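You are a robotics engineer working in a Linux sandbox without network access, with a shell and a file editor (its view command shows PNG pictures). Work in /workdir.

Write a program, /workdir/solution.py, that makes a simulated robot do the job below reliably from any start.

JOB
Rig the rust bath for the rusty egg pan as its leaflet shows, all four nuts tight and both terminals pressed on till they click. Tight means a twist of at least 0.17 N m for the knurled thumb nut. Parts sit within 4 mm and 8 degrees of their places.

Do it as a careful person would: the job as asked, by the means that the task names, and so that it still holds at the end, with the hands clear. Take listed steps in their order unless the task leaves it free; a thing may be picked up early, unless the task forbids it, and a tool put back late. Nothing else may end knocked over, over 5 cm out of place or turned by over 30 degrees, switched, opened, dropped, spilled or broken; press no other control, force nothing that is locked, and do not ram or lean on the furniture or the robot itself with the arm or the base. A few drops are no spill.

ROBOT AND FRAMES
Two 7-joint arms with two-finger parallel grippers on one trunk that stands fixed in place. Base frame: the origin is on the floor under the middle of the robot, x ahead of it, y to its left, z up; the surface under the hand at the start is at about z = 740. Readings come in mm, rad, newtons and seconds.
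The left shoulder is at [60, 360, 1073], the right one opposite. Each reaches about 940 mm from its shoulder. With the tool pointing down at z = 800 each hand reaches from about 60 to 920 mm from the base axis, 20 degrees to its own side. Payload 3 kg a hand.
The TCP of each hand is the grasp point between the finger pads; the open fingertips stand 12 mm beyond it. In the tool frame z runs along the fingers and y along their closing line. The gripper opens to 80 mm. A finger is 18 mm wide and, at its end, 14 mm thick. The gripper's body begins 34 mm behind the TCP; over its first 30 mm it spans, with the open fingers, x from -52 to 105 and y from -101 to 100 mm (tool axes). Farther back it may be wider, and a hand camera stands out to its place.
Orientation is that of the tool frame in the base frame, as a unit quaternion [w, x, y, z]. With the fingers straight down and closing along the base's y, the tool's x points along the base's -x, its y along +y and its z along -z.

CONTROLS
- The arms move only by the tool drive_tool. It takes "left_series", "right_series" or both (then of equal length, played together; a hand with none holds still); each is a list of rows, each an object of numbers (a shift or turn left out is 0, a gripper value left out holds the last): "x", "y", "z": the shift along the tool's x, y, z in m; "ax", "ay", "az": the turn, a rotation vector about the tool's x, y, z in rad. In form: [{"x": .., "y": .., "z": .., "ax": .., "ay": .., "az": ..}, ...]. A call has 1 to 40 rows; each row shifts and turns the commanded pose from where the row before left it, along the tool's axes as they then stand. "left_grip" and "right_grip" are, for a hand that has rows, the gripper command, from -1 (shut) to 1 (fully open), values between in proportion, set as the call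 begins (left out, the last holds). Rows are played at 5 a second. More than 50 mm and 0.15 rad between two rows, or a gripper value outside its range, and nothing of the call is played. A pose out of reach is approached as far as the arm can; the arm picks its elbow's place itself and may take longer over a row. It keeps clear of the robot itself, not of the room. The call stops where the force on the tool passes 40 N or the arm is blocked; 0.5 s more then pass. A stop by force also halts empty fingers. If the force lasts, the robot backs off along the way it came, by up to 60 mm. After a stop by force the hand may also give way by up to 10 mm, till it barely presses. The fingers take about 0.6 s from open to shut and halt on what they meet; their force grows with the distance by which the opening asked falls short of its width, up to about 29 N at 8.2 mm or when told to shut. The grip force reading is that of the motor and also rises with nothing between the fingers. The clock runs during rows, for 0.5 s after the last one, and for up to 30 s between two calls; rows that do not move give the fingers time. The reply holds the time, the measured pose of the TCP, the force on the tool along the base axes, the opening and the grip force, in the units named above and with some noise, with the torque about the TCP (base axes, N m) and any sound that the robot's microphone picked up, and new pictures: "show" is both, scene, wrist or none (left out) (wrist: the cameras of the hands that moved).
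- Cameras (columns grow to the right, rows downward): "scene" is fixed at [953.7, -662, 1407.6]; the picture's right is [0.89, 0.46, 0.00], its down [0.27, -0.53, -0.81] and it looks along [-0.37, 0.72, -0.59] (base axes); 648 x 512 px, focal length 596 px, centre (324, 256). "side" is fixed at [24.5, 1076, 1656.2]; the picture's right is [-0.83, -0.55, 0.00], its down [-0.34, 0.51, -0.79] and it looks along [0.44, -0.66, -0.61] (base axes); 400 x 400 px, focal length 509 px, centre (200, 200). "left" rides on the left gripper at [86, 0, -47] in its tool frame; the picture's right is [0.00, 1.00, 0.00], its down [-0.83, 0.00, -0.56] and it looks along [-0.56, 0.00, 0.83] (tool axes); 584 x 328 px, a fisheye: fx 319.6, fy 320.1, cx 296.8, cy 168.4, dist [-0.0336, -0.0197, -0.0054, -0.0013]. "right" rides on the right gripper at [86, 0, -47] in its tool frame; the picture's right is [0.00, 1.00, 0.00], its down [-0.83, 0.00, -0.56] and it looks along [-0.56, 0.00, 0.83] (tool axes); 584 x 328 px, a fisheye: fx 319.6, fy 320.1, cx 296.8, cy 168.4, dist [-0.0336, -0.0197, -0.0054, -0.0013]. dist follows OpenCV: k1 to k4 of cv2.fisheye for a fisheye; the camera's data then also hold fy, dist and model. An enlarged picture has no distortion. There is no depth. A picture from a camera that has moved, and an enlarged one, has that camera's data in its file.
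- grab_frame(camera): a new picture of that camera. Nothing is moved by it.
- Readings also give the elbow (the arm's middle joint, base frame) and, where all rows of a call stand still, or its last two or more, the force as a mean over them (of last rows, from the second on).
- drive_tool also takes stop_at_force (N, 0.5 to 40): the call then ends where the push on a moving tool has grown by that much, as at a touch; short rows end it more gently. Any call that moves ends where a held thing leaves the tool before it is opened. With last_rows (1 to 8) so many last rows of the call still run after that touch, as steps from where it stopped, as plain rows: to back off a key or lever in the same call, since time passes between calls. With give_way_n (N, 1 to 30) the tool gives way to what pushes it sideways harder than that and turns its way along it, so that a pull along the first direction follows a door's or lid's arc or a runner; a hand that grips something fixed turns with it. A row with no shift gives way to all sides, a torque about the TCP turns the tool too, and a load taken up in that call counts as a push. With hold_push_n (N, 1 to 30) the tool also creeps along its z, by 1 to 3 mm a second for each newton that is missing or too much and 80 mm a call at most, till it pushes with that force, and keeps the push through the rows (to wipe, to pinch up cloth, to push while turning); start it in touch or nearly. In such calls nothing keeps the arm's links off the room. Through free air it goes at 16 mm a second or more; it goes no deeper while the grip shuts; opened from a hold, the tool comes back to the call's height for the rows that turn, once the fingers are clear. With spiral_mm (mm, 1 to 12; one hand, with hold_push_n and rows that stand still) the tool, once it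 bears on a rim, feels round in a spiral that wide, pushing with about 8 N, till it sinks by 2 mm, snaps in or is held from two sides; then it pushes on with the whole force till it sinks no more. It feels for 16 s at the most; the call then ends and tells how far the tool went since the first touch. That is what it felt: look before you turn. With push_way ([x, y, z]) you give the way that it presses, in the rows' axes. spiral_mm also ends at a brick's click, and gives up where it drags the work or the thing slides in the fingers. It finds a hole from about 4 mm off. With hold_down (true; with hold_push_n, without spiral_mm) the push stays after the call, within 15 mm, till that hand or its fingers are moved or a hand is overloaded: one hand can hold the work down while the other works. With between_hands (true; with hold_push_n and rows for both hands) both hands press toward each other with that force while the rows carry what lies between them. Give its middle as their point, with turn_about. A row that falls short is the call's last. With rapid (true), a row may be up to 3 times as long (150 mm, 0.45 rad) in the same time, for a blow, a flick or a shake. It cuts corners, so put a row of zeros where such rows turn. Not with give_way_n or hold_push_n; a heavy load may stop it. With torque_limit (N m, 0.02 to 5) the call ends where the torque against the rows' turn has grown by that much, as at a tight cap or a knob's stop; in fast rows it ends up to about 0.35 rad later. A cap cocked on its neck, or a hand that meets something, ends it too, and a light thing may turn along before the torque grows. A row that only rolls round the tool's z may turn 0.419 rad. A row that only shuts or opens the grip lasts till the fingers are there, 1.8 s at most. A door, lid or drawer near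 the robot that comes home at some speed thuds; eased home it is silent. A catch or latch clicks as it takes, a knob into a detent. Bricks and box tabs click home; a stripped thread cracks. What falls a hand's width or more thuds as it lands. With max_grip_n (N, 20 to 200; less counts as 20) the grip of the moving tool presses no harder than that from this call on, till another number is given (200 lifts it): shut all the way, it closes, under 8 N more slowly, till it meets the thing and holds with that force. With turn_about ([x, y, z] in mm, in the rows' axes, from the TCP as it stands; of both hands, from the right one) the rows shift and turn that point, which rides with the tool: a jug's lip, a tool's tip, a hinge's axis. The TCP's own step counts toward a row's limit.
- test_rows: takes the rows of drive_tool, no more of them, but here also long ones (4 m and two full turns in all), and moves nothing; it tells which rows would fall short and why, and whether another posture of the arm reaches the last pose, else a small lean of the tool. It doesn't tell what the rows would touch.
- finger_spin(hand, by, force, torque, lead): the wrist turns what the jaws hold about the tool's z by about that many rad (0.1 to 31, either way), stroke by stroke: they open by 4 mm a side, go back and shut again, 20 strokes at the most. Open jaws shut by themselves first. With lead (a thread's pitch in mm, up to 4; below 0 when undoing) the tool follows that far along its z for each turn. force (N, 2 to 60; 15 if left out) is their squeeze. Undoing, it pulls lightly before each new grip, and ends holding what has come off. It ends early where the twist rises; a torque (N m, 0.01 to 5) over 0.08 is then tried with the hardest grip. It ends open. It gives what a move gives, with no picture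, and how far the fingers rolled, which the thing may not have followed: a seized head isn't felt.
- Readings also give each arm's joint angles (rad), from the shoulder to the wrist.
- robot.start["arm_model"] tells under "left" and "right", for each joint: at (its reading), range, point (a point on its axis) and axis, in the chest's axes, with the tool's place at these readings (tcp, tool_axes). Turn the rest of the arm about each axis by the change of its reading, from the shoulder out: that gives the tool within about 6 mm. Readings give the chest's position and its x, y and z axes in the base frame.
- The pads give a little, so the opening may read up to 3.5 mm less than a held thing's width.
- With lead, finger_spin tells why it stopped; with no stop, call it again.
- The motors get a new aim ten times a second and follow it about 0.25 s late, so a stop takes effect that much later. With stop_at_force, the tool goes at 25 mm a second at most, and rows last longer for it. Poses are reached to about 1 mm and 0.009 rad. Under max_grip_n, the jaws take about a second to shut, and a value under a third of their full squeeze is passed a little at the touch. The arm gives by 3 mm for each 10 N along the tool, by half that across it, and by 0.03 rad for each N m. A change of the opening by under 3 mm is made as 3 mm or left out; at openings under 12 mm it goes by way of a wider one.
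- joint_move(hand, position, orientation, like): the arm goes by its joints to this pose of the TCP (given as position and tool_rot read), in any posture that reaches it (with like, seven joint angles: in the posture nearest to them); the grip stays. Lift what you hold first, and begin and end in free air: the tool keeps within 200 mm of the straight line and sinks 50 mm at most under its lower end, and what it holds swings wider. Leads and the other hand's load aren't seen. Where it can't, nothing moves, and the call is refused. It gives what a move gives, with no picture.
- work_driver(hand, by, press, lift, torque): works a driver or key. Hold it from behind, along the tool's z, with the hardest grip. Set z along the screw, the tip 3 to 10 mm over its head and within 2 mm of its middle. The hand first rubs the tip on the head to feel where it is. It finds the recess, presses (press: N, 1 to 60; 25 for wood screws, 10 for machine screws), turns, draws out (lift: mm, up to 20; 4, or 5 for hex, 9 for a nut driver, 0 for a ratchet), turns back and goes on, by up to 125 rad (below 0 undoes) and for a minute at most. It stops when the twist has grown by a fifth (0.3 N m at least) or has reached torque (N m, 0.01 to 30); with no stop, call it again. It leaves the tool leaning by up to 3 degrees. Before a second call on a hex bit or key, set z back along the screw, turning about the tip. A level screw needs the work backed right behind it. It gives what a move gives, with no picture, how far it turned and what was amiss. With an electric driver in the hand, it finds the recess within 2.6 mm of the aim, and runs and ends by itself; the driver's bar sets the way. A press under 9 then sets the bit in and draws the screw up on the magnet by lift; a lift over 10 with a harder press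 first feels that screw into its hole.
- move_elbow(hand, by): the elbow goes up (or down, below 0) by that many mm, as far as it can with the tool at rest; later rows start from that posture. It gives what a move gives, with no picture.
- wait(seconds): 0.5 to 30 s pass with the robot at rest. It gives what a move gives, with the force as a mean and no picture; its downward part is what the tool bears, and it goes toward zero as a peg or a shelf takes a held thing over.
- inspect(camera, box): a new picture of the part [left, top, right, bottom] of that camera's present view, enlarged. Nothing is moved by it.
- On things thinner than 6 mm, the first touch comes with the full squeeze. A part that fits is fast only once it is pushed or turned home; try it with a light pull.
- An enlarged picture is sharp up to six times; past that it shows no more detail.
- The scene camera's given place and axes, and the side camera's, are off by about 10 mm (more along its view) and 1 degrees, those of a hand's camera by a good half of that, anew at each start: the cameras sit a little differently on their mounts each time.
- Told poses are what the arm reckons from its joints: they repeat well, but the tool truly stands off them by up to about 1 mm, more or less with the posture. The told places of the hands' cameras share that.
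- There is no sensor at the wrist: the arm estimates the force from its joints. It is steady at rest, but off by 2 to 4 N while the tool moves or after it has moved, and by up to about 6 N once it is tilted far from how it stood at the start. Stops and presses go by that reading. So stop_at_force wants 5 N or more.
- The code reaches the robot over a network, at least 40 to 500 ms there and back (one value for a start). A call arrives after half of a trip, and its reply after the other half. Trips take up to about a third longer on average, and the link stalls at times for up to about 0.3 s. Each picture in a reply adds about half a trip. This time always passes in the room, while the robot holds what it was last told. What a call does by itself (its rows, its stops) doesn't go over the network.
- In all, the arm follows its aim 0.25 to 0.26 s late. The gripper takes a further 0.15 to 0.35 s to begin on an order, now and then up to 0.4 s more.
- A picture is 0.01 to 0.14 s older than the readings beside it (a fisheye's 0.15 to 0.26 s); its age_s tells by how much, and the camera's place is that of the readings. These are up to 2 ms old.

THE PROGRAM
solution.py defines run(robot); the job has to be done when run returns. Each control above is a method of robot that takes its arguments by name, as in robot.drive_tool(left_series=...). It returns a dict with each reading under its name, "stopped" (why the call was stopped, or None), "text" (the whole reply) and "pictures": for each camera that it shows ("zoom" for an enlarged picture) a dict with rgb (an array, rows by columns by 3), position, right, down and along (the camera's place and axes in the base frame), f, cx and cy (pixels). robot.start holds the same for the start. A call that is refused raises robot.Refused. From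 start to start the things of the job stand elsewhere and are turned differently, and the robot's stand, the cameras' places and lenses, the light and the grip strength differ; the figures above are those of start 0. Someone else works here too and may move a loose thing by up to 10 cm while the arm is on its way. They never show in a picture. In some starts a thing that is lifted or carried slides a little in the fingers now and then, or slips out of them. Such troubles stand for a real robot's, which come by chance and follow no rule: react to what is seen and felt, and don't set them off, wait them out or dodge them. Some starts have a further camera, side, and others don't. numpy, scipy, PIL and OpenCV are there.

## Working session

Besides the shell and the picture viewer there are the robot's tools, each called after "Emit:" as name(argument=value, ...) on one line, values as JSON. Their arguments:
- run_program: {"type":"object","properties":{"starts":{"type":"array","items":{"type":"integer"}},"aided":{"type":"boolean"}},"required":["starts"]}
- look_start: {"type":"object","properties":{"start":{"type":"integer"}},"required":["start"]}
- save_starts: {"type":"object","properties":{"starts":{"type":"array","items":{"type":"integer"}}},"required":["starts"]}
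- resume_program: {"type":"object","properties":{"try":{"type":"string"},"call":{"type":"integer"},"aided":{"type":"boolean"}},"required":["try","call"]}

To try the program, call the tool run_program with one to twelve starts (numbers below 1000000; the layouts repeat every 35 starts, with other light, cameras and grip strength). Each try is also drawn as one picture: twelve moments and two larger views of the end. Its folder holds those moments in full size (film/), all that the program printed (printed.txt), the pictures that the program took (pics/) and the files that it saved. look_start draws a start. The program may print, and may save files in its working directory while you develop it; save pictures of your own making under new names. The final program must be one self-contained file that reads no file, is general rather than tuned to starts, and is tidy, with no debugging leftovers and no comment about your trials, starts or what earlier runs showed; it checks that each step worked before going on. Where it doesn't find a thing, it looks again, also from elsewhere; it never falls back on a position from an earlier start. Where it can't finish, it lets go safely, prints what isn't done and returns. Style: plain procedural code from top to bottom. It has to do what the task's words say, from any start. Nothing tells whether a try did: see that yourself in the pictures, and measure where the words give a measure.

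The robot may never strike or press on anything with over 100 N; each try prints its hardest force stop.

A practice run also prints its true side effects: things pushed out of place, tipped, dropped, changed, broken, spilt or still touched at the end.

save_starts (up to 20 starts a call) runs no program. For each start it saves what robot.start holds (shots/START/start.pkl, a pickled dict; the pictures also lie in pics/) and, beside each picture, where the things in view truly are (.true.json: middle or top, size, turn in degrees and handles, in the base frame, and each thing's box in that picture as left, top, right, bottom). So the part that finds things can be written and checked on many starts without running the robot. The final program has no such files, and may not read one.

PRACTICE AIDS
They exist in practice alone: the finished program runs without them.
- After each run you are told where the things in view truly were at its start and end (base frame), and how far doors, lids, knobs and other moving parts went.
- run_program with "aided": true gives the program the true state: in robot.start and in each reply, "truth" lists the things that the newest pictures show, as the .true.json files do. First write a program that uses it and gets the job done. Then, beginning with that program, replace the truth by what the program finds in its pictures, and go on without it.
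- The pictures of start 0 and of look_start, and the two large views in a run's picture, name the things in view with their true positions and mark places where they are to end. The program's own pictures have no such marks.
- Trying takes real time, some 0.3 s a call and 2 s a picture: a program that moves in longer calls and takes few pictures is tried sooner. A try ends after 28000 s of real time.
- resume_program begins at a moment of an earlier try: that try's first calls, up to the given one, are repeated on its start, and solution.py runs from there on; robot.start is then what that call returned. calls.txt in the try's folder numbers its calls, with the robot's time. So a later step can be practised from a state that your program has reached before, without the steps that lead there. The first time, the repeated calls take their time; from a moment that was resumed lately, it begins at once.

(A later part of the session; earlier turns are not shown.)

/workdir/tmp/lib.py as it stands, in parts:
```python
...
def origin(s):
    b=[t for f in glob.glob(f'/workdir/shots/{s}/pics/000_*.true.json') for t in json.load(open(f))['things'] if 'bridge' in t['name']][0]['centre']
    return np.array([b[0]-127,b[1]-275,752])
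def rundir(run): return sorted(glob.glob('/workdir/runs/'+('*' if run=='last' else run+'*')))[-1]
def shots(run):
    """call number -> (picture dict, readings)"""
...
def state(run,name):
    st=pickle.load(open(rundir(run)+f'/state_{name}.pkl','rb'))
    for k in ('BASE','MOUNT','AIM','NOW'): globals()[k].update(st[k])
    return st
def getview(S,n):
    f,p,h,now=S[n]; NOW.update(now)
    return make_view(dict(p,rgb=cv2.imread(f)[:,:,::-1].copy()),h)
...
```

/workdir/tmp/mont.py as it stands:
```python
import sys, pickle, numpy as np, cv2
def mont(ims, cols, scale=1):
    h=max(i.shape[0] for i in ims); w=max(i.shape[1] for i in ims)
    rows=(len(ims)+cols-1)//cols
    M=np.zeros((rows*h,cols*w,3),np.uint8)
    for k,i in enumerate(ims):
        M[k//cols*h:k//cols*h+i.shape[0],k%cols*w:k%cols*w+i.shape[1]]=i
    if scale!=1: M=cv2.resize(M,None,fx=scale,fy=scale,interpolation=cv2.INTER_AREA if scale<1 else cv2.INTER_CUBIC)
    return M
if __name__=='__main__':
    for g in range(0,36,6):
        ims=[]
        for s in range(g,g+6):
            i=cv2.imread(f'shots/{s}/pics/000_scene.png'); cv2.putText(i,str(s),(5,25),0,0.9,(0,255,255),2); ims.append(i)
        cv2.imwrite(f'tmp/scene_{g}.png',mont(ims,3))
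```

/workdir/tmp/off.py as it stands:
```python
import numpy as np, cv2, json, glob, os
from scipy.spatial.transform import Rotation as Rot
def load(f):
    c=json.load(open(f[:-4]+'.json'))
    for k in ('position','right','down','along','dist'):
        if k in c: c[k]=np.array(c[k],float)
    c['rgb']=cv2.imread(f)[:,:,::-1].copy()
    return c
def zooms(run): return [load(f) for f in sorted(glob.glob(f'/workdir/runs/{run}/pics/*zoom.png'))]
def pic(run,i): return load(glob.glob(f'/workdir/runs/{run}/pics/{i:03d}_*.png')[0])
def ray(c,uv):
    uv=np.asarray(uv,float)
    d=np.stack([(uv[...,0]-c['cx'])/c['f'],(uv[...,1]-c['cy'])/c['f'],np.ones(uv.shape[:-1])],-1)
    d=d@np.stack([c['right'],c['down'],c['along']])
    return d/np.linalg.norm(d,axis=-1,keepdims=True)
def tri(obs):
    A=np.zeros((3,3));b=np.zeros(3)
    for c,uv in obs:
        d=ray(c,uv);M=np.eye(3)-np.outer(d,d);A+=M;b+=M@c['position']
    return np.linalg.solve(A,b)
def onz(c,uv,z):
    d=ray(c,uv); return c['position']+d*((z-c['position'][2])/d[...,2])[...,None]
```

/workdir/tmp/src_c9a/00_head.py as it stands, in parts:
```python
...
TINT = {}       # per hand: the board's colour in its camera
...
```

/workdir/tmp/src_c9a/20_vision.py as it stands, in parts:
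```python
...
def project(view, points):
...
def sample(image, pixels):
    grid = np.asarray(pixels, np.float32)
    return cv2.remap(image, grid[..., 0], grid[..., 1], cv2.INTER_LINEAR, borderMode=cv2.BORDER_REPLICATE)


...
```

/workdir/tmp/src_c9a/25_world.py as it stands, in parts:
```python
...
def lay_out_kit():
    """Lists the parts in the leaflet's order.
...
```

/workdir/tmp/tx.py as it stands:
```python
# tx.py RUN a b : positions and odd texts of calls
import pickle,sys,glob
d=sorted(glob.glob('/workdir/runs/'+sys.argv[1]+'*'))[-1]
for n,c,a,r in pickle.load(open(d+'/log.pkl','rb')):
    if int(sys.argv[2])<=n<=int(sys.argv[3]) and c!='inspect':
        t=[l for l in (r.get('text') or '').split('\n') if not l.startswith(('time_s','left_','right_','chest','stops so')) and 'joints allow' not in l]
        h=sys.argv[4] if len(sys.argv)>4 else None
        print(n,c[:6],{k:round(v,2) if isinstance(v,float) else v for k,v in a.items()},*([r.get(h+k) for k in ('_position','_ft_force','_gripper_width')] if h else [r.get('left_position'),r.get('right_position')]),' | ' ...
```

```bash
cd /workdir && python3 - <<'E'
import pickle
for n,c,a,r in pickle.load(open('runs/027_start89/log.pkl','rb')):
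    if 310<=n<=319: print(n,c,(r.get('text') or '')[:600] if c=='test_rows' else (r.get('left_position'),r.get('left_joint angles'),r.get('right_position'),r.get('right_joint angles')))
E
python3 tmp/sh.py 027_start61:201 027_start61:246; cat tmp/sh.py
```

```text
310 inspect (None, None, None, None)
311 test_rows every row is in reach
312 drive_tool ([400.2, 579.9, 1100.2], [-0.01, -0.527, -0.501, 2.454, -0.267, 1.175, -0.347], [255.1, -167.5, 1135.5], [0.714, -1.272, -0.038, 2.939, 0.164, 1.08, -0.485])
313 test_rows left hand would fall short: row 4, 5, 6, 7, 8, 9, 10, 11, 12 (row 4: joint 2, 4 at its end (1 is at the shoulder); short by 4.0 mm and 0.017 rad; another posture of the arm reaches the last pose)
314 test_rows right hand would fall short: row 8, 9, 10, 11, 12, 13, 14, 15 (row 8: the arm would meet the other arm; short by 53.0 mm and 0.262 rad; another posture of the arm reaches the last pose)
315 drive_tool ([400.1, 580.1, 1100.1], [-0.01, -0.527, -0.501, 2.454, -0.267, 1.175, -0.347], [255.3, -167.3, 1135.4], [0.714, -1.271, -0.038, 2.937, 0.164, 1.082, -0.485])
316 drive_tool ([400.1, 580.2, 1140.0], [-0.01, -0.548, -0.475, 2.368, -0.253, 1.281, -0.349], [255.3, -167.3, 1135.4], [0.714, -1.271, -0.038, 2.937, 0.164, 1.08, -0.485])
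317 test_rows left hand would fall short: row 5, 6, 7, 8, 9, 10, 11, 12 (row 5: joint 2, 4 at its end (1 is at the shoulder); short by 54.0 mm and 0.244 rad; another posture of the arm reaches the last pose)
318 drive_tool ([400.4, 580.1, 1100.6], [-0.016, -0.524, -0.496, 2.452, -0.264, 1.175, -0.349], [255.2, -167.3, 1135.5], [0.714, -1.271, -0.038, 2.937, 0.164, 1.08, -0.485])
319 test_rows right hand would fall short: row 8, 9, 10, 11, 12, 13, 14, 15, 16 (row 8: the arm would meet the other arm; short by 53.0 mm and 0.262 rad; another posture of the arm reaches the last pose)
# sh.py RUN:call ... : show the close-ups of the searches
exec(open('/workdir/tmp/lib.py').read())
ims=[]
for a in sys.argv[1:]:
    r,n=a.split(':'); d,vs=load_search(rundir(r)+f'/search_{int(n):04d}.pkl')
    for v in vs: ims.append(show(v,a,draw(among(v,d['name']),PARTS[d['name']]['shape'],d['result'])))
out(ims,4 if len(ims)>6 else 3 if len(ims)==6 else 2,0.62)
```

View /workdir/tmp/a.png

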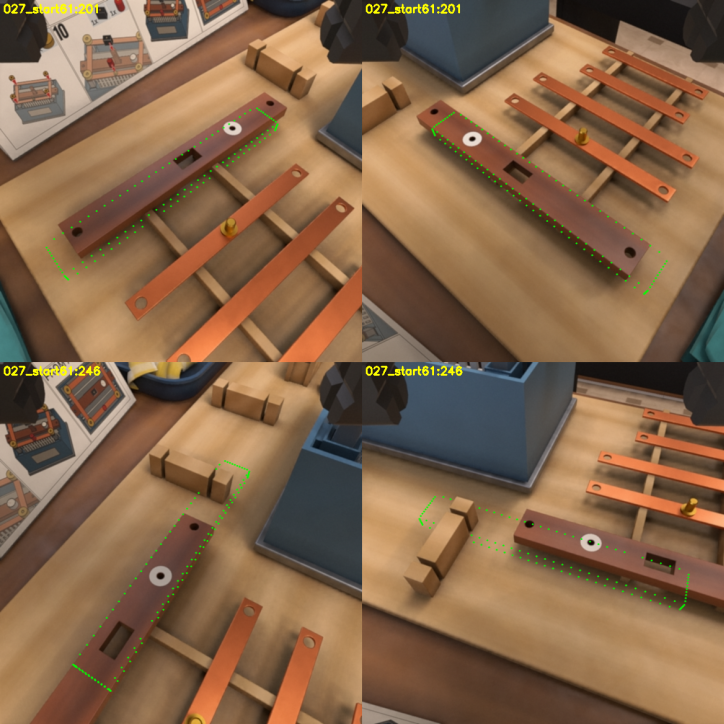

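```bash
cd /workdir && cat > tmp/slips.py <<'E'
import pickle,glob,re,numpy as np,os
for d in sorted(glob.glob('/workdir/runs/02[4-9]*')+glob.glob('/workdir/runs/03*')):
    if not os.path.exists(d+'/log.pkl'): continue
    T=open(d+'/log.txt').read(); ev=re.findall(r'\[(\d+)\] TROUBLE the (.*) slipped',T)
    if not ev: continue
    L={n:(c,a,r) for n,c,a,r in pickle.load(open(d+'/log.pkl','rb'))}; o=[]
    for n,name in ev:
        n=int(n); h=re.search(r'\((\w+) hand\)',L[n][2]['text']).group(1)
        k=n
        while L[k][1].get(h+'_grip')!=-1: k-=1
        dlt=np.subtract(L[n][2][h+'_position'],L[k][2][h+'_position'])
        o.append(f'{name} up{dlt[2]:.0f} xy{np.hypot(*dlt[:2]):.0f}')
    print(os.path.basename(d),o)
E
python3 tmp/slips.py; grep -h "SLID" runs/02[5-7]*/log.txt | cut -c1-100 | head -30; grep -n "TROUBLE" -B9 -A1 runs/027_start85/log.txt | cut -c1-200 | head -24
```

```text
025_start36 ['long link up45 xy0']
025_start39 ['screen 1 up46 xy1']
025_start43 ['screen 1 up44 xy2', 'anode 4 up45 xy0', 'nut 3 up160 xy0']
025_start45 ['screen 2 up41 xy1']
026_start50 ['anode 1 up45 xy1']
026_start53 ['anode 1 up46 xy1', 'thermometer up44 xy0']
026_start57 ['anode 1 up45 xy1']
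027_start59 ['nut 2 up44 xy1']
027_start61 ['bridge up165 xy1']
027_start66 ['short link 2 up44 xy0']
027_start82 ['anode 2 up44 xy1', 'anode 4 up45 xy0', 'short link 2 up40 xy0', 'nut 1 up45 xy0', 'nut 3 up135 xy2']
027_start85 ['nut 1 up144 xy1']
027_start90 ['anode 4 up45 xy1']
[544] SLID nut 4 [ 1.   0.1 -0.1] [-0.  -5.1 -0. ]
[602] SLID nut 4 [ 0.6 -0.1  4.5] [ 0.  -0.3  0. ]
[396] SLID terminal link [-0.6 -0.1  2.2] [0.  9.1 0.1]
[275] SLID thermometer [-1.3  0.1 -0.4] [-0.  -5.7  0. ]
[328] SLID thermometer [-7.   0.2  4.2] [-0.  0. -0.]
[202] SLID bridge [0.4 0.1 0.4] [ 0.  -3.1 -0.1]
[545] SLID nut 4 [ 0.1 -0.1  0.5] [ 0.  -5.4  0. ]
[574] SLID nut 4 [-1.2  0.1  0.1] [-0.  11.4  0. ]
[413] SLID long link [-0.6 -0.2  1.7] [-0.   4.6 -0. ]
[531] SLID nut 3 [-0.1 -0.   3.5] [-0.  -0.1  0. ]
[527] SLID black cap [ 0.4 -0.   0.4] [ 0.  -5.4  0. ]
[475] SLID nut 3 [1.  0.1 0.3] [-0.  -5.4 -0. ]
[504] SLID nut 1 [-0.5 -0.   3.2] [-0.  -0.3 -0. ]
[580] SLID nut 2 [-0.3  0.1 -0.9] [ 0.  -6.2 -0. ]
[443] SLID short link 2 [ 1.1 -0.1 -0.4] [0.  4.1 0.1]
[616] SLID nut 1 [-1.1 -0.  -0. ] [ 0.  11.5  0. ]
[275] SLID thermometer [-0.5  0.1 -0.3] [-0.  6.  0.]
[32] SLID pan [-0.7 -0.1  4. ] [-0.   1.9 -0. ]
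[408] SLID terminal link [-1.1  0.1  1.7] [ 0.   6.1 -0. ]
[541] SLID nut 2 [ 2.4 -0.  -1.3] [ 0.   0.4 -0. ]
[268] SLID thermometer [0.8 0.  0.4] [ 0.1 -5.6 -0. ]
36-[117] gauge: anode 1 q=0.71 [62.  89.2 13.1] [-0.  -1.7 -0.2] d=[ 0.2 -0.  -0.2] [ 0.  -1.7 -0. ] [-0.2 -0.1 -0.3] [0. 0. 0.] [0.2 0.  0.1] [ 0.  0. -0.]
37-[122] follow_tank [0. 0. 0.] [0. 0. 0.]
38-[125] gauge: anode 1 q=0.73 [ 55.2  90.8 143.7] [0.  1.2 0.5] d=[0.1 0.  0. ] [-0.  1. -0.] [-0.2  0.1 -0.2] [0.  0.  0.1] [ 0.7 -0.   0.7] [0.  0.  0.1]
39-[130] gauge: anode 1 q=0.65 [62.  89.2 13.1] [-0.2 -1.7 -0.1] d=[-0.2 -0.  -0.2] [ 0.  -1.4 -0. ] [-0.3 -0.2 -0.5] [0. 0. 0.] [ 0.3 -0.4  0.4] [ 0.  0. -0.]
40-[133] gauge: anode 1 q=0.76 [ 57.6  89.9 125.9] [-0.1 -0.2 -0. ] d=[0.  0.  0.2] [-0.1  0.9  0. ] [ 0.1 -0.1 -0.1] [0.  0.  0.1] [ 0.7 -0.   0.7] [0. 0. 0.]
41-[138] gauge: anode 1 q=0.67 [62.1 90.6 13. ] [ 0.4 -1.6 -0.1] d=[-0.6 -0.  -0.1] [-0.  -1.7 -0. ] [-0.4  0.2 -0.4] [0. 0. 0.] [0.2 0.1 0.2] [0. 0. 0.]
42-[141] gauge: anode 1 q=0.77 [ 57.5  90.2 126.9] [-0.1 -0.5  0.1] d=[ 0.5 -0.2  0. ] [0.1 0.9 0. ] [-0.2  0.2 -0.3] [0.  0.  0.1] [0.7 0.  0.7] [0.  0.  0.1]
43-[146] gauge: anode 1 q=0.71 [62.2 89.8 12.7] [-0.1 -1.  -0.1] d=[-0.5  0.1  0.2] [ 0.  -1.2 -0. ] [-0.3  0.  -0.4] [0. 0. 0.] [0.3 0.1 0.2] [0. 0. 0.]
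44-[151] follow_tank [0. 0. 0.] [0. 0. 0.]
45:[151] TROUBLE the anode 1 does not go down onto its seat
46-[155] regauge: anode 1 q=0.90 [  33.  -185.6   38.8] [-0.   0.7  0.2] d=[ 0.7  0.1 -0.3] [0.  0.9 0. ]
--
182-[496] let go terminal link [-57.2  -0.4 149.8] [-0.2 -0.1  0.3] lean 15 w 15.5 F [0.8, 1.5, 0.9]
183-[500] fasten: terminal link q=0.60 [-56.9   0.7 148.9] [-0.2  0.1  0.2] d=[ 1.1  0.7 -0.1] [-0.2  0.1  0.2] [ 1.  -0.1  0.5] [ 0.  0. -0.] [-0.4 -0.3  0. ] [0.  0.  0.1]
184-[500] === checkpoint terminallink t 755.0
185-[500] --- advance nut 1 t 755.0
186-[509] search: nut 1 cover=0.84 q=0.93 heart=[ -26.6 -267.2   11.3] axis=[-0. -0.  1.] from=[ -26. -266.    5.]
187-[511] PLAN nut 1 right size 25.5 seat pick [ -26.6 -267.2   17.3] [-48.2 173.4   0. ] lean 0 0 0.4s
188-[514] grasp: nut 1 q=0.96 [ -26.7 -267.8    1.8] [-0.  -0.  31.1] d=[-0.2 -0.6 -0. ] [ 0. -0.  0.]
189-[518] regauge: nut 1 q=0.87 [ -26.5 -267.4   46.7] [-0.1 -0.  31.3] d=[-0.5 -0.1 -0. ] [ 0. -0.  0.]
190-[519]   > drive_tool stopped in row 3 (right hand): the held thing left the tool; the commanded pose is now the measured one
191:[519] TROUBLE the nut 1 slipped out of the fingers
192-[521] --- advance nut 1 t 785.5
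--
```

```bash
cd /workdir && grep -n -e "40 N" -e "TROUBLE" -B6 -A3 runs/027_start59/log.txt | grep -v search_pose | cut -c1-210 | head -48; python3 - <<'E'
exec(open('/workdir/tmp/lib.py').read())
import collections
o=collections.defaultdict(list)
for s in range(35): o[tuple(np.round(origin(s)[:2]).astype(int).tolist())].append(s)
print(dict(sorted(o.items())))
E
```

```text
169-[434] search: nut 2 cover=0.82 q=0.56 heart=[-128.2  -68.8    0.9] axis=[-0.03 -0.7   0.72] from=[-127.  -70.   -2.]
170-[434] NO PLAN nut 2 False
171-[434] NO PLAN nut 2 True
172:[434] TROUBLE the right hand cannot get at the nut 2
173-[436] --- advance nut 2 t 890.6
174-[444] search: nut 2 cover=0.89 q=0.85 heart=[-128.   -68.8    0.6] axis=[-0.78  0.14  0.61] from=[-128.  -69.    1.]
175-[446] PLAN nut 2 right size 25.6 [ 140. -335.   71.] pick [-135.8  -67.4    6.8] [ 11.6 127.4  -5.3] lean 52 0 1.0s
--
182-[465] --- advance nut 2 t 948.2
183-[471] refined: nut 2 q=0.95 [ 141.1 -334.7   72.8] [ 0.4 -0.3 69.9] d=[ 0.3 -0.2 -0.2] [ 0.5 -0.3 -0. ]
184-[471] refined: nut 2 q=0.95 [ 141.2 -334.9   72.8] [ 0.  -0.  69.9] d=[-0. -0. -0.] [-0. -0. -0.]
185-[473] PLAN nut 2 right size 25.5 seat pick [ 141.2 -334.9   88.3] [-89.9 156.    0. ] lean 0 0 0.4s
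186-[475] grasp: nut 2 q=0.89 [ 141.  -334.7   72.8] [-0.   0.  59.9] d=[-0.2  0.1 -0. ] [-0.  0.  0.]
187-[478]   > drive_tool stopped in row 5 (right hand): the held thing left the tool; the commanded pose is now the measured one
188:[478] TROUBLE the nut 2 slipped out of the fingers
189-[480] --- advance nut 2 t 968.0
190-[486] refined: nut 2 q=0.92 [ 141.3 -335.4   73.1] [ 0.1 -0.  59.9] d=[-0.4 -0.6  0.3] [ 0.  -0.1 -0. ]
191-[486] refined: nut 2 q=0.92 [ 141.3 -335.4   73.1] [ 0.  -0.  59.9] d=[-0. -0.  0.] [-0. -0. -0.]
{(360, 55): [19], (460, 5): [24], (460, 55): [4, 14, 18, 20, 26, 27, 31], (460, 105): [9, 25, 28], (460, 155): [1, 6, 7, 15], (510, 5): [8, 13], (510, 105): [2, 16, 21, 23, 32], (510, 155): [3, 5, 12, 22], (510, 205): [33], (560, 55): [10, 11, 17, 29, 34], (560, 105): [0], (560, 205): [30]}
```

```bash
cd /workdir && sed -n 175,182p runs/027_start59/log.txt | cut -c1-250; grep -n "limit\|blocked" runs/027*/log.txt | cut -c1-200; python3 tmp/tx.py 027_start59 446 465 right | cut -c1-260; python3 tmp/sh.py 027_start59:434 027_start59:444
```

```text
[446] PLAN nut 2 right size 25.6 [ 140. -335.   71.] pick [-135.8  -67.4    6.8] [ 11.6 127.4  -5.3] lean 52 0 1.0s
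[450] grasp: nut 2 q=0.91 [-121.   -69.9   -5.2] [ -4.4 -52.   -9.7] d=[-0.4  0.3  0.1] [-0. -0. -0.]
[454] regauge: nut 2 q=0.99 [-120.6  -69.1   40.4] [ -4.4 -53.1  -9.9] d=[-0.1  0.1  0.1] [ 0.  -0.9 -0. ]
[456]   > drive_tool right hand out of reach, approached as far as the arm can: row 8 (row 8: joint 4 at its end (1 is at the shoulder); short by 40.0 mm and 0.07 rad)
[460] regauge: nut 2 q=0.90 [ 140.6 -334.9   79.9] [-0.2  0.3 70.1] d=[ 0.1 -0.2  0.2] [0.  0.5 0. ]
[463]   > drive_tool stopped in row 5 (right hand): touch
[463] let go nut 2 [ 140.9 -335.    73. ] [-0.2 -0.3 69.9] lean 0 w 23.7 F [2.4, -0.6, -0.2]
[465] --- advance nut 2 t 948.2
runs/027_start59/log.txt:24:[73]   > drive_tool stopped in row 1 (left hand): the force on the tool passed its limit at 42 N (the readings are from after the stop); the commanded pose is now the measu
446 test_r {} None None None every row is in reach
447 drive_ {'right_grip': -0.14} [325.4, -62.7, 913.4] [6.1, 0.5, 1.0] 34.3 
448 move_e {'hand': 'right', 'by': 300} [325.4, -62.7, 913.4] [6.1, 0.5, 1.0] 34.3 right hand out of reach, approached as far as the arm can: row 1
449 drive_ {} [325.3, -62.3, 793.5] [5.8, 0.9, -0.2] 34.3 
451 drive_ {'stop_at_force': 10} [324.5, -61.3, 758.6] [5.2, 1.6, 1.1] 34.3 
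452 drive_ {'right_grip': -1.0} [324.4, -61.2, 758.6] [5.1, 1.7, 1.1] 23.7 
453 drive_ {} [324.3, -61.3, 803.9] [5.9, 1.9, -0.7] 23.7 
455 move_e {'hand': 'right', 'by': 300} [324.5, -61.3, 803.9] [6.4, 1.7, 0.0] 23.7 right hand out of reach, approached as far as the arm can: row 1
456 drive_ {} [343.4, -183.3, 945.1] [4.4, 1.1, -0.1] 23.7 right hand out of reach, approached as far as the arm can: row 8 (row 8: joint 4 at its end (1 is at the shoulder); short by 40.0 mm and 0.07 rad)
457 joint_ {'hand': 'right', 'position': [400.0, -580.0, 1100.0], 'orientation': [0, 0, 1, 0], 'like': [-0.0007, -0.16528, 0.00401, 2.13803, 0.00122, 1.16815, 0.00314]} [399.7, -580.3, 1100.3] [3.8, 0.5, -0.2] 23.7 
458 drive_ {} [599.7, -328.2, 875.0] [2.8, -0.7, 0.0] 23.7 
459 drive_ {} [601.0, -330.2, 851.8] [4.2, -0.8, 1.5] 23.7 
461 drive_ {} [601.0, -330.4, 851.9] [3.2, -0.6, 2.0] 23.7 
462 drive_ {'stop_at_force': 7} [601.0, -330.4, 848.7] [3.1, -0.9, 1.6] 23.7 
463 drive_ {'stop_at_force': 7} [601.1, -330.4, 844.9] [2.4, -0.6, -0.2] 23.7 stopped in row 5 (right hand): touch
464 drive_ {'right_grip': -0.21} [601.1, -330.3, 844.9] [2.4, -0.6, 0.3] 31.6 
465 drive_ {} [601.4, -330.9, 905.1] [2.6, -0.1, 0.3] 31.6 
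```

View /workdir/tmp/a.png

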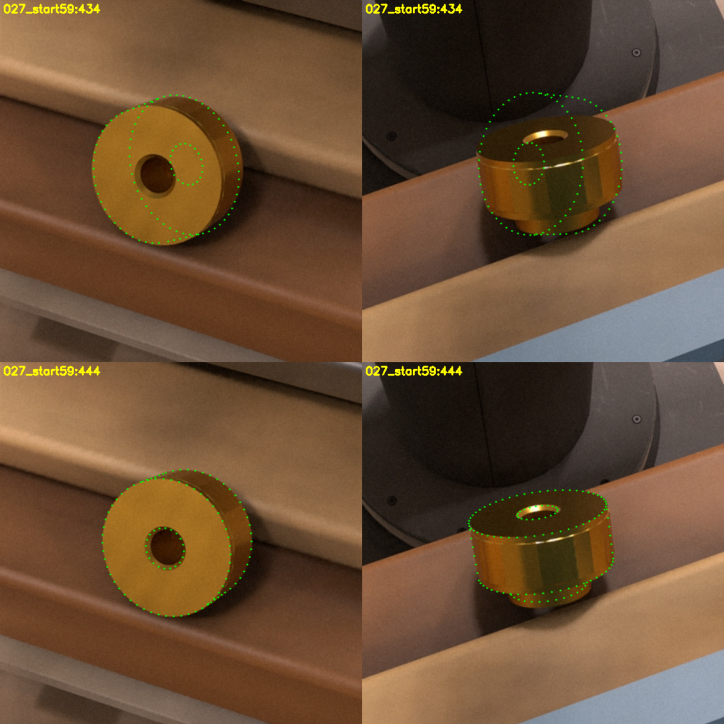

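```bash
cd /workdir && sed -n 12,28p runs/027_start59/log.txt | cut -c1-230; python3 tmp/tx.py 027_start59 64 78 left | cut -c1-220; grep -h "let go screen" runs/027*/log.txt | cut -c1-120
```

```text
[46] check_rack: screen 1 q=0.90 [150.3  -0.5  -0. ] [ 0.  -1.6  0.1] d=[ 2.3 -0.5 -0. ] [ 0.  -1.6  0.1]
[49] grasp: screen 1 q=0.96 [149.7   0.1  -0. ] [ 0.  -1.6  0. ] d=[-0.6  0.6  0. ] [ 0.  0. -0.]
[53] regauge: screen 1 q=1.00 [149.   -0.   45.5] [-0.2 -1.7  0.1] d=[ 0.4 -0.1 -0.7] [-0.1 -0.2  0. ]
[56] gauge: screen 1 q=0.95 [-32.1  -0.3 144.6] [ 0.  -0.2  0.3] d=[-0.4  0.1 -0.4] [-0.1  0.1 -0.1] [0.2 0.2 0. ] [0. 0. 0.] [ 0.5 -0.3  0.1] [ 0.   0.  -0.1]
[59]   > drive_tool stopped in row 5 (left hand): touch
[61] gauge: screen 1 q=0.96 [-33.1   0.8  13.8] [ 0.1  0.1 -0.1] d=[0.6 0.  0.8] [-0.   0.3  0. ] [ 0.3 -0.3  0.2] [ 0.  0. -0.] [ 0.5 -0.3  0.2] [ 0.   0.  -0.1]
[61] let go screen 1 [-33.4   1.   13.7] [ 0.1  0.1 -0.1] lean 0 w 3.0 F [-0.4, 1.7, 3.0]
[65] fasten: screen 1 q=0.86 [-33.1   0.2  13.8] [-0.  -0.1 -0.1] d=[-0.1  0.2 -0.2] [-0.  -0.1 -0.1] [ 0.3 -0.1 -0.2] [0. 0. 0.] [ 0.5 -0.2 -0.1] [ 0.   0.  -0.1]
[65] === checkpoint screen1 t 112.0
[65] --- advance screen 2 t 112.0
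[68] check_rack: screen 2 q=0.95 [205.3  -0.6   0.1] [ 0.  -1.7  0. ] d=[ 2.3 -0.6  0.1] [ 0.  -1.7  0. ]
[71] grasp: screen 2 q=0.96 [204.9   0.1   0.1] [ 0.  -1.5 -0. ] d=[-0.4  0.7  0. ] [-0.   0.2 -0.1]
[73]   > drive_tool stopped in row 1 (left hand): the force on the tool passed its limit at 42 N (the readings are from after the stop); the commanded pose is now the measured one
[75] regauge: screen 2 q=0.99 [203.7   0.7  45.5] [-0.2 -1.6 -0.1] d=[ 0.4  0.1 -0.4] [ 0.1 -0.4 -0.1]
[78] gauge: screen 2 q=0.94 [ 33.6   0.3 144. ] [ 0.1 -0.2  0.2] d=[0.1 0.  0.2] [-0.1 -0.1 -0. ] [ 0.6 -0.3 -0.1] [0.  0.  0.1] [ 0.7 -0.2 -0.2] [ 0.  0. -0.]
[83] gauge: screen 2 q=1.00 [33.3  0.9 13.8] [ 0.2 -0.4  0. ] d=[0.1 0.  0.5] [ 0.   0.2 -0. ] [ 0.3 -0.1  0.3] [ 0.  0. -0.] [ 0.6 -0.1 -0.1] [ 0.   0.  -0.1]
[83] let go screen 2 [33.   1.  13.5] [ 0.2 -0.4  0. ] lean 0 w 2.5 F [0.0, 0.5, 5.2]
66 test_r {} None None None every row is in reach
67 drive_ {'left_grip': 1.0} [619.8, 4.1, 1017.0] [0.7, -0.5, 0.0] 80.0 
69 drive_ {'left_grip': -0.43} [662.3, 49.8, 909.6] [-0.3, -0.2, 1.2] 23.1 
70 drive_ {} [662.1, 49.5, 905.6] [-1.2, 0.2, 1.6] 23.1 
72 drive_ {'stop_at_force': 10} [662.0, 49.9, 870.0] [0.7, 0.6, 1.9] 23.1 
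73 drive_ {'left_grip': -1.0} [662.0, 50.0, 870.5] [0.2, -1.0, 0.5] 2.6 stopped in row 1 (left hand): the force on the tool passed its limit at 42 N (the readings are from after the stop); the commanded pose is now the m
74 drive_ {} [660.7, 50.6, 915.4] [-1.1, 0.0, 0.3] 2.5 
76 drive_ {} [492.7, 50.1, 1014.8] [0.7, -0.7, -1.8] 2.5 
[61] let go screen 1 [-33.4   1.   13.7] [ 0.1  0.1 -0.1] lean 0 w 3.0 F [-0.4, 1.7, 3.0]
[83] let go screen 2 [33.   1.  13.5] [ 0.2 -0.4  0. ] lean 0 w 2.5 F [0.0, 0.5, 5.2]
[62] let go screen 1 [-33.3  -0.   13.5] [-0.2  0.1 -0.1] lean 0 w 3.0 F [1.2, 0.0, -0.3]
[85] let go screen 2 [33.7 -0.1 13.5] [0.1 0.  0. ] lean 0 w 3.0 F [-0.8, -0.6, 5.0]
[61] let go screen 1 [-33.1  -0.9  13.7] [-0.2  0.1  0.2] lean 0 w 2.9 F [-0.8, 1.8, 5.8]
[83] let go screen 2 [32.9 -0.3 13.6] [ 0.1 -0.  -0.3] lean 0 w 2.9 F [1.3, 0.9, 1.3]
[61] let go screen 1 [-32.7  -0.3  13.5] [-0.3 -0.1 -0.1] lean 0 w 3.0 F [0.7, -0.2, 0.9]
[83] let go screen 2 [33.3 -0.9 13.6] [ 0.1 -0.   0.2] lean 0 w 3.0 F [0.3, -0.9, 4.5]
[62] let go screen 1 [-33.3  -2.7  13.4] [-0.5  0.3 -0.2] lean 0 w 3.0 F [-1.4, 2.8, 4.9]
[85] let go screen 2 [32.8 -0.4 13.2] [0.1 0.1 0.2] lean 0 w 3.0 F [-0.6, 2.7, 4.5]
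[61] let go screen 1 [-33.    0.2  14.1] [ 0.2 -0.1  0.3] lean 0 w 3.1 F [-0.4, 0.0, 5.6]
[83] let go screen 2 [33.5  0.8 14. ] [ 0.5 -0.2  0. ] lean 0 w 3.1 F [-1.0, 0.1, 5.6]
[61] let go screen 1 [-32.6  -0.8  13.8] [-0.1 -0.  -0.1] lean 0 w 3.1 F [-2.0, 0.3, 5.8]
[83] let go screen 2 [32.5 -0.1 13.8] [ 0.2 -0.   0.2] lean 0 w 3.1 F [-0.8, 0.5, 4.7]
[63] let go screen 1 [-33.1   0.2  13.7] [-0.1  0.  -0.4] lean 0 w 3.0 F [-1.4, -0.4, -0.3]
[86] let go screen 2 [33.1 -0.1 13.6] [ 0.   0.2 -0. ] lean 0 w 3.0 F [-0.3, -0.3, 3.7]
[63] let go screen 1 [-32.3   0.5  13.9] [ 0.  -0.2  0. ] lean 0 w 3.0 F [-0.6, 0.5, 0.6]
[85] let go screen 2 [33.4 -1.2 13.9] [ 0.1 -0.1 -0.1] lean 0 w 3.0 F [-0.7, 2.7, 4.8]
[61] let go screen 1 [-32.6  -1.1  13.2] [-0.1  0.1 -0. ] lean 0 w 3.0 F [-1.5, 2.5, 4.6]
[83] let go screen 2 [32.8 -0.  13.4] [ 0.2  0.2 -0.2] lean 0 w 3.0 F [0.3, 0.5, 0.5]
[71] let go screen 1 [-33.4   0.8  13.7] [ 0.2  0.3 -0.2] lean 0 w 3.0 F [-1.1, 1.5, 5.2]
[93] let go screen 2 [32.7  0.1 13.8] [ 0.3  0.1 -0.2] lean 0 w 3.0 F [-1.2, -0.8, 5.0]
[65] let go screen 1 [-32.9   0.3  13.5] [ 0.2 -0.   0.1] lean 0 w 3.1 F [-0.4, 0.6, 5.0]
[88] let go screen 2 [33.1  0.8 13.6] [ 0.4 -0.1 -0. ] lean 0 w 3.1 F [0.3, -1.3, 5.2]
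```

```bash
cd /workdir && cat > tmp/t9f.py <<'E'
exec(open('/workdir/tmp/pl3.py').read())
for run in ('027_start59','027_start60','027_start61','027_start62','027_start63','027_start64','027_start66','027_start85','027_start89','027_start90','027_start92','026_start48','026_start52'):
    S=shots(run); st=state(run,'anode4'); TINT.update(st['TINT']); lay_out_kit()
    import re
    n=int(re.search(r'\[(\d+)\] check_rack: bridge',open(rundir(run)+'/log.txt').read()).group(1)); v=getview(S,n)
    c=2*np.log(v['smooth'])-v['tint']; o=[]
    for nm,pts in (('bridge',[[127+x,275+y,26] for x in(-9,9) for y in range(-110,111,10) if abs(y+60)>15]),('link',[[64+x,275+y,17] for x in(-3,3) for y in range(-80,81,10) if abs(y)>25]),('board',[[170+x,275+y,0] for x in(0,20) for y in range(-110,111,10)])):
        r,g,b=sample(c,project(v,pts)[None])[0].T; o.append(f'{nm} r-g {np.percentile(r-g,[10,50,90])} g {np.percentile(g,[10,50,90])} b-g {np.median(b-g):.2f}')
    print(run[-2:],*o)
E
python3 tmp/t9f.py
```

```text
59 bridge r-g [0.15 0.26 0.32] g [-0.92 -0.84 -0.53] b-g 0.04 link r-g [0.38 0.42 0.44] g [-0.61 -0.5  -0.33] b-g -0.20 board r-g [-0.    0.02  0.04] g [-0.31 -0.24 -0.06] b-g -0.03
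60 bridge r-g [0.17 0.29 0.34] g [-0.75 -0.63 -0.49] b-g -0.01 link r-g [0.38 0.4  0.41] g [-0.37 -0.35 -0.32] b-g -0.22 board r-g [-0.01  0.01  0.04] g [-0.18 -0.09  0.06] b-g -0.05
61 bridge r-g [0.15 0.27 0.34] g [-0.82 -0.75 -0.52] b-g 0.05 link r-g [0.39 0.42 0.44] g [-0.47 -0.41 -0.29] b-g -0.22 board r-g [0.   0.02 0.04] g [-0.25 -0.17 -0.05] b-g -0.02
62 bridge r-g [0.19 0.29 0.34] g [-0.86 -0.79 -0.61] b-g -0.00 link r-g [0.4  0.43 0.43] g [-0.54 -0.51 -0.42] b-g -0.23 board r-g [0.01 0.02 0.05] g [-0.29 -0.24 -0.1 ] b-g -0.05
63 bridge r-g [0.22 0.32 0.34] g [-0.84 -0.76 -0.61] b-g -0.04 link r-g [0.4  0.41 0.42] g [-0.52 -0.46 -0.42] b-g -0.25 board r-g [0.   0.02 0.05] g [-0.29 -0.19 -0.05] b-g -0.09
64 bridge r-g [0.22 0.3  0.35] g [-0.88 -0.77 -0.61] b-g 0.01 link r-g [0.4  0.42 0.43] g [-0.47 -0.42 -0.38] b-g -0.22 board r-g [0.02 0.03 0.06] g [-0.3  -0.2  -0.06] b-g -0.06
66 bridge r-g [0.19 0.3  0.34] g [-0.87 -0.78 -0.6 ] b-g -0.00 link r-g [0.41 0.43 0.44] g [-0.54 -0.5  -0.39] b-g -0.21 board r-g [0.01 0.03 0.05] g [-0.29 -0.21 -0.08] b-g -0.05
85 bridge r-g [0.18 0.32 0.35] g [-0.65 -0.53 -0.4 ] b-g -0.04 link r-g [0.39 0.41 0.42] g [-0.29 -0.24 -0.21] b-g -0.25 board r-g [0.01 0.03 0.05] g [-0.12 -0.02  0.18] b-g -0.06
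89 bridge r-g [0.2  0.32 0.35] g [-0.77 -0.68 -0.54] b-g -0.03 link r-g [0.41 0.42 0.43] g [-0.44 -0.41 -0.36] b-g -0.22 board r-g [0.02 0.03 0.06] g [-0.23 -0.14  0.  ] b-g -0.06
90 bridge r-g [0.17 0.29 0.35] g [-0.89 -0.79 -0.58] b-g 0.02 link r-g [0.41 0.43 0.45] g [-0.55 -0.48 -0.34] b-g -0.22 board r-g [0.02 0.04 0.06] g [-0.33 -0.24 -0.11] b-g -0.05
92 bridge r-g [0.15 0.3  0.36] g [-0.84 -0.75 -0.61] b-g 0.00 link r-g [0.4  0.41 0.43] g [-0.52 -0.44 -0.38] b-g -0.23 board r-g [0.01 0.03 0.05] g [-0.32 -0.21 -0.07] b-g -0.05
48 bridge r-g [0.23 0.29 0.33] g [-1.03 -0.93 -0.71] b-g 0.01 link r-g [0.41 0.42 0.43] g [-0.65 -0.6  -0.52] b-g -0.20 board r-g [0.01 0.03 0.06] g [-0.44 -0.36 -0.18] b-g -0.03
52 bridge r-g [0.13 0.27 0.33] g [-0.69 -0.59 -0.32] b-g 0.07 link r-g [0.38 0.4  0.43] g [-0.36 -0.26 -0.16] b-g -0.19 board r-g [-0.01  0.01  0.04] g [-0.09 -0.03  0.08] b-g -0.01
```

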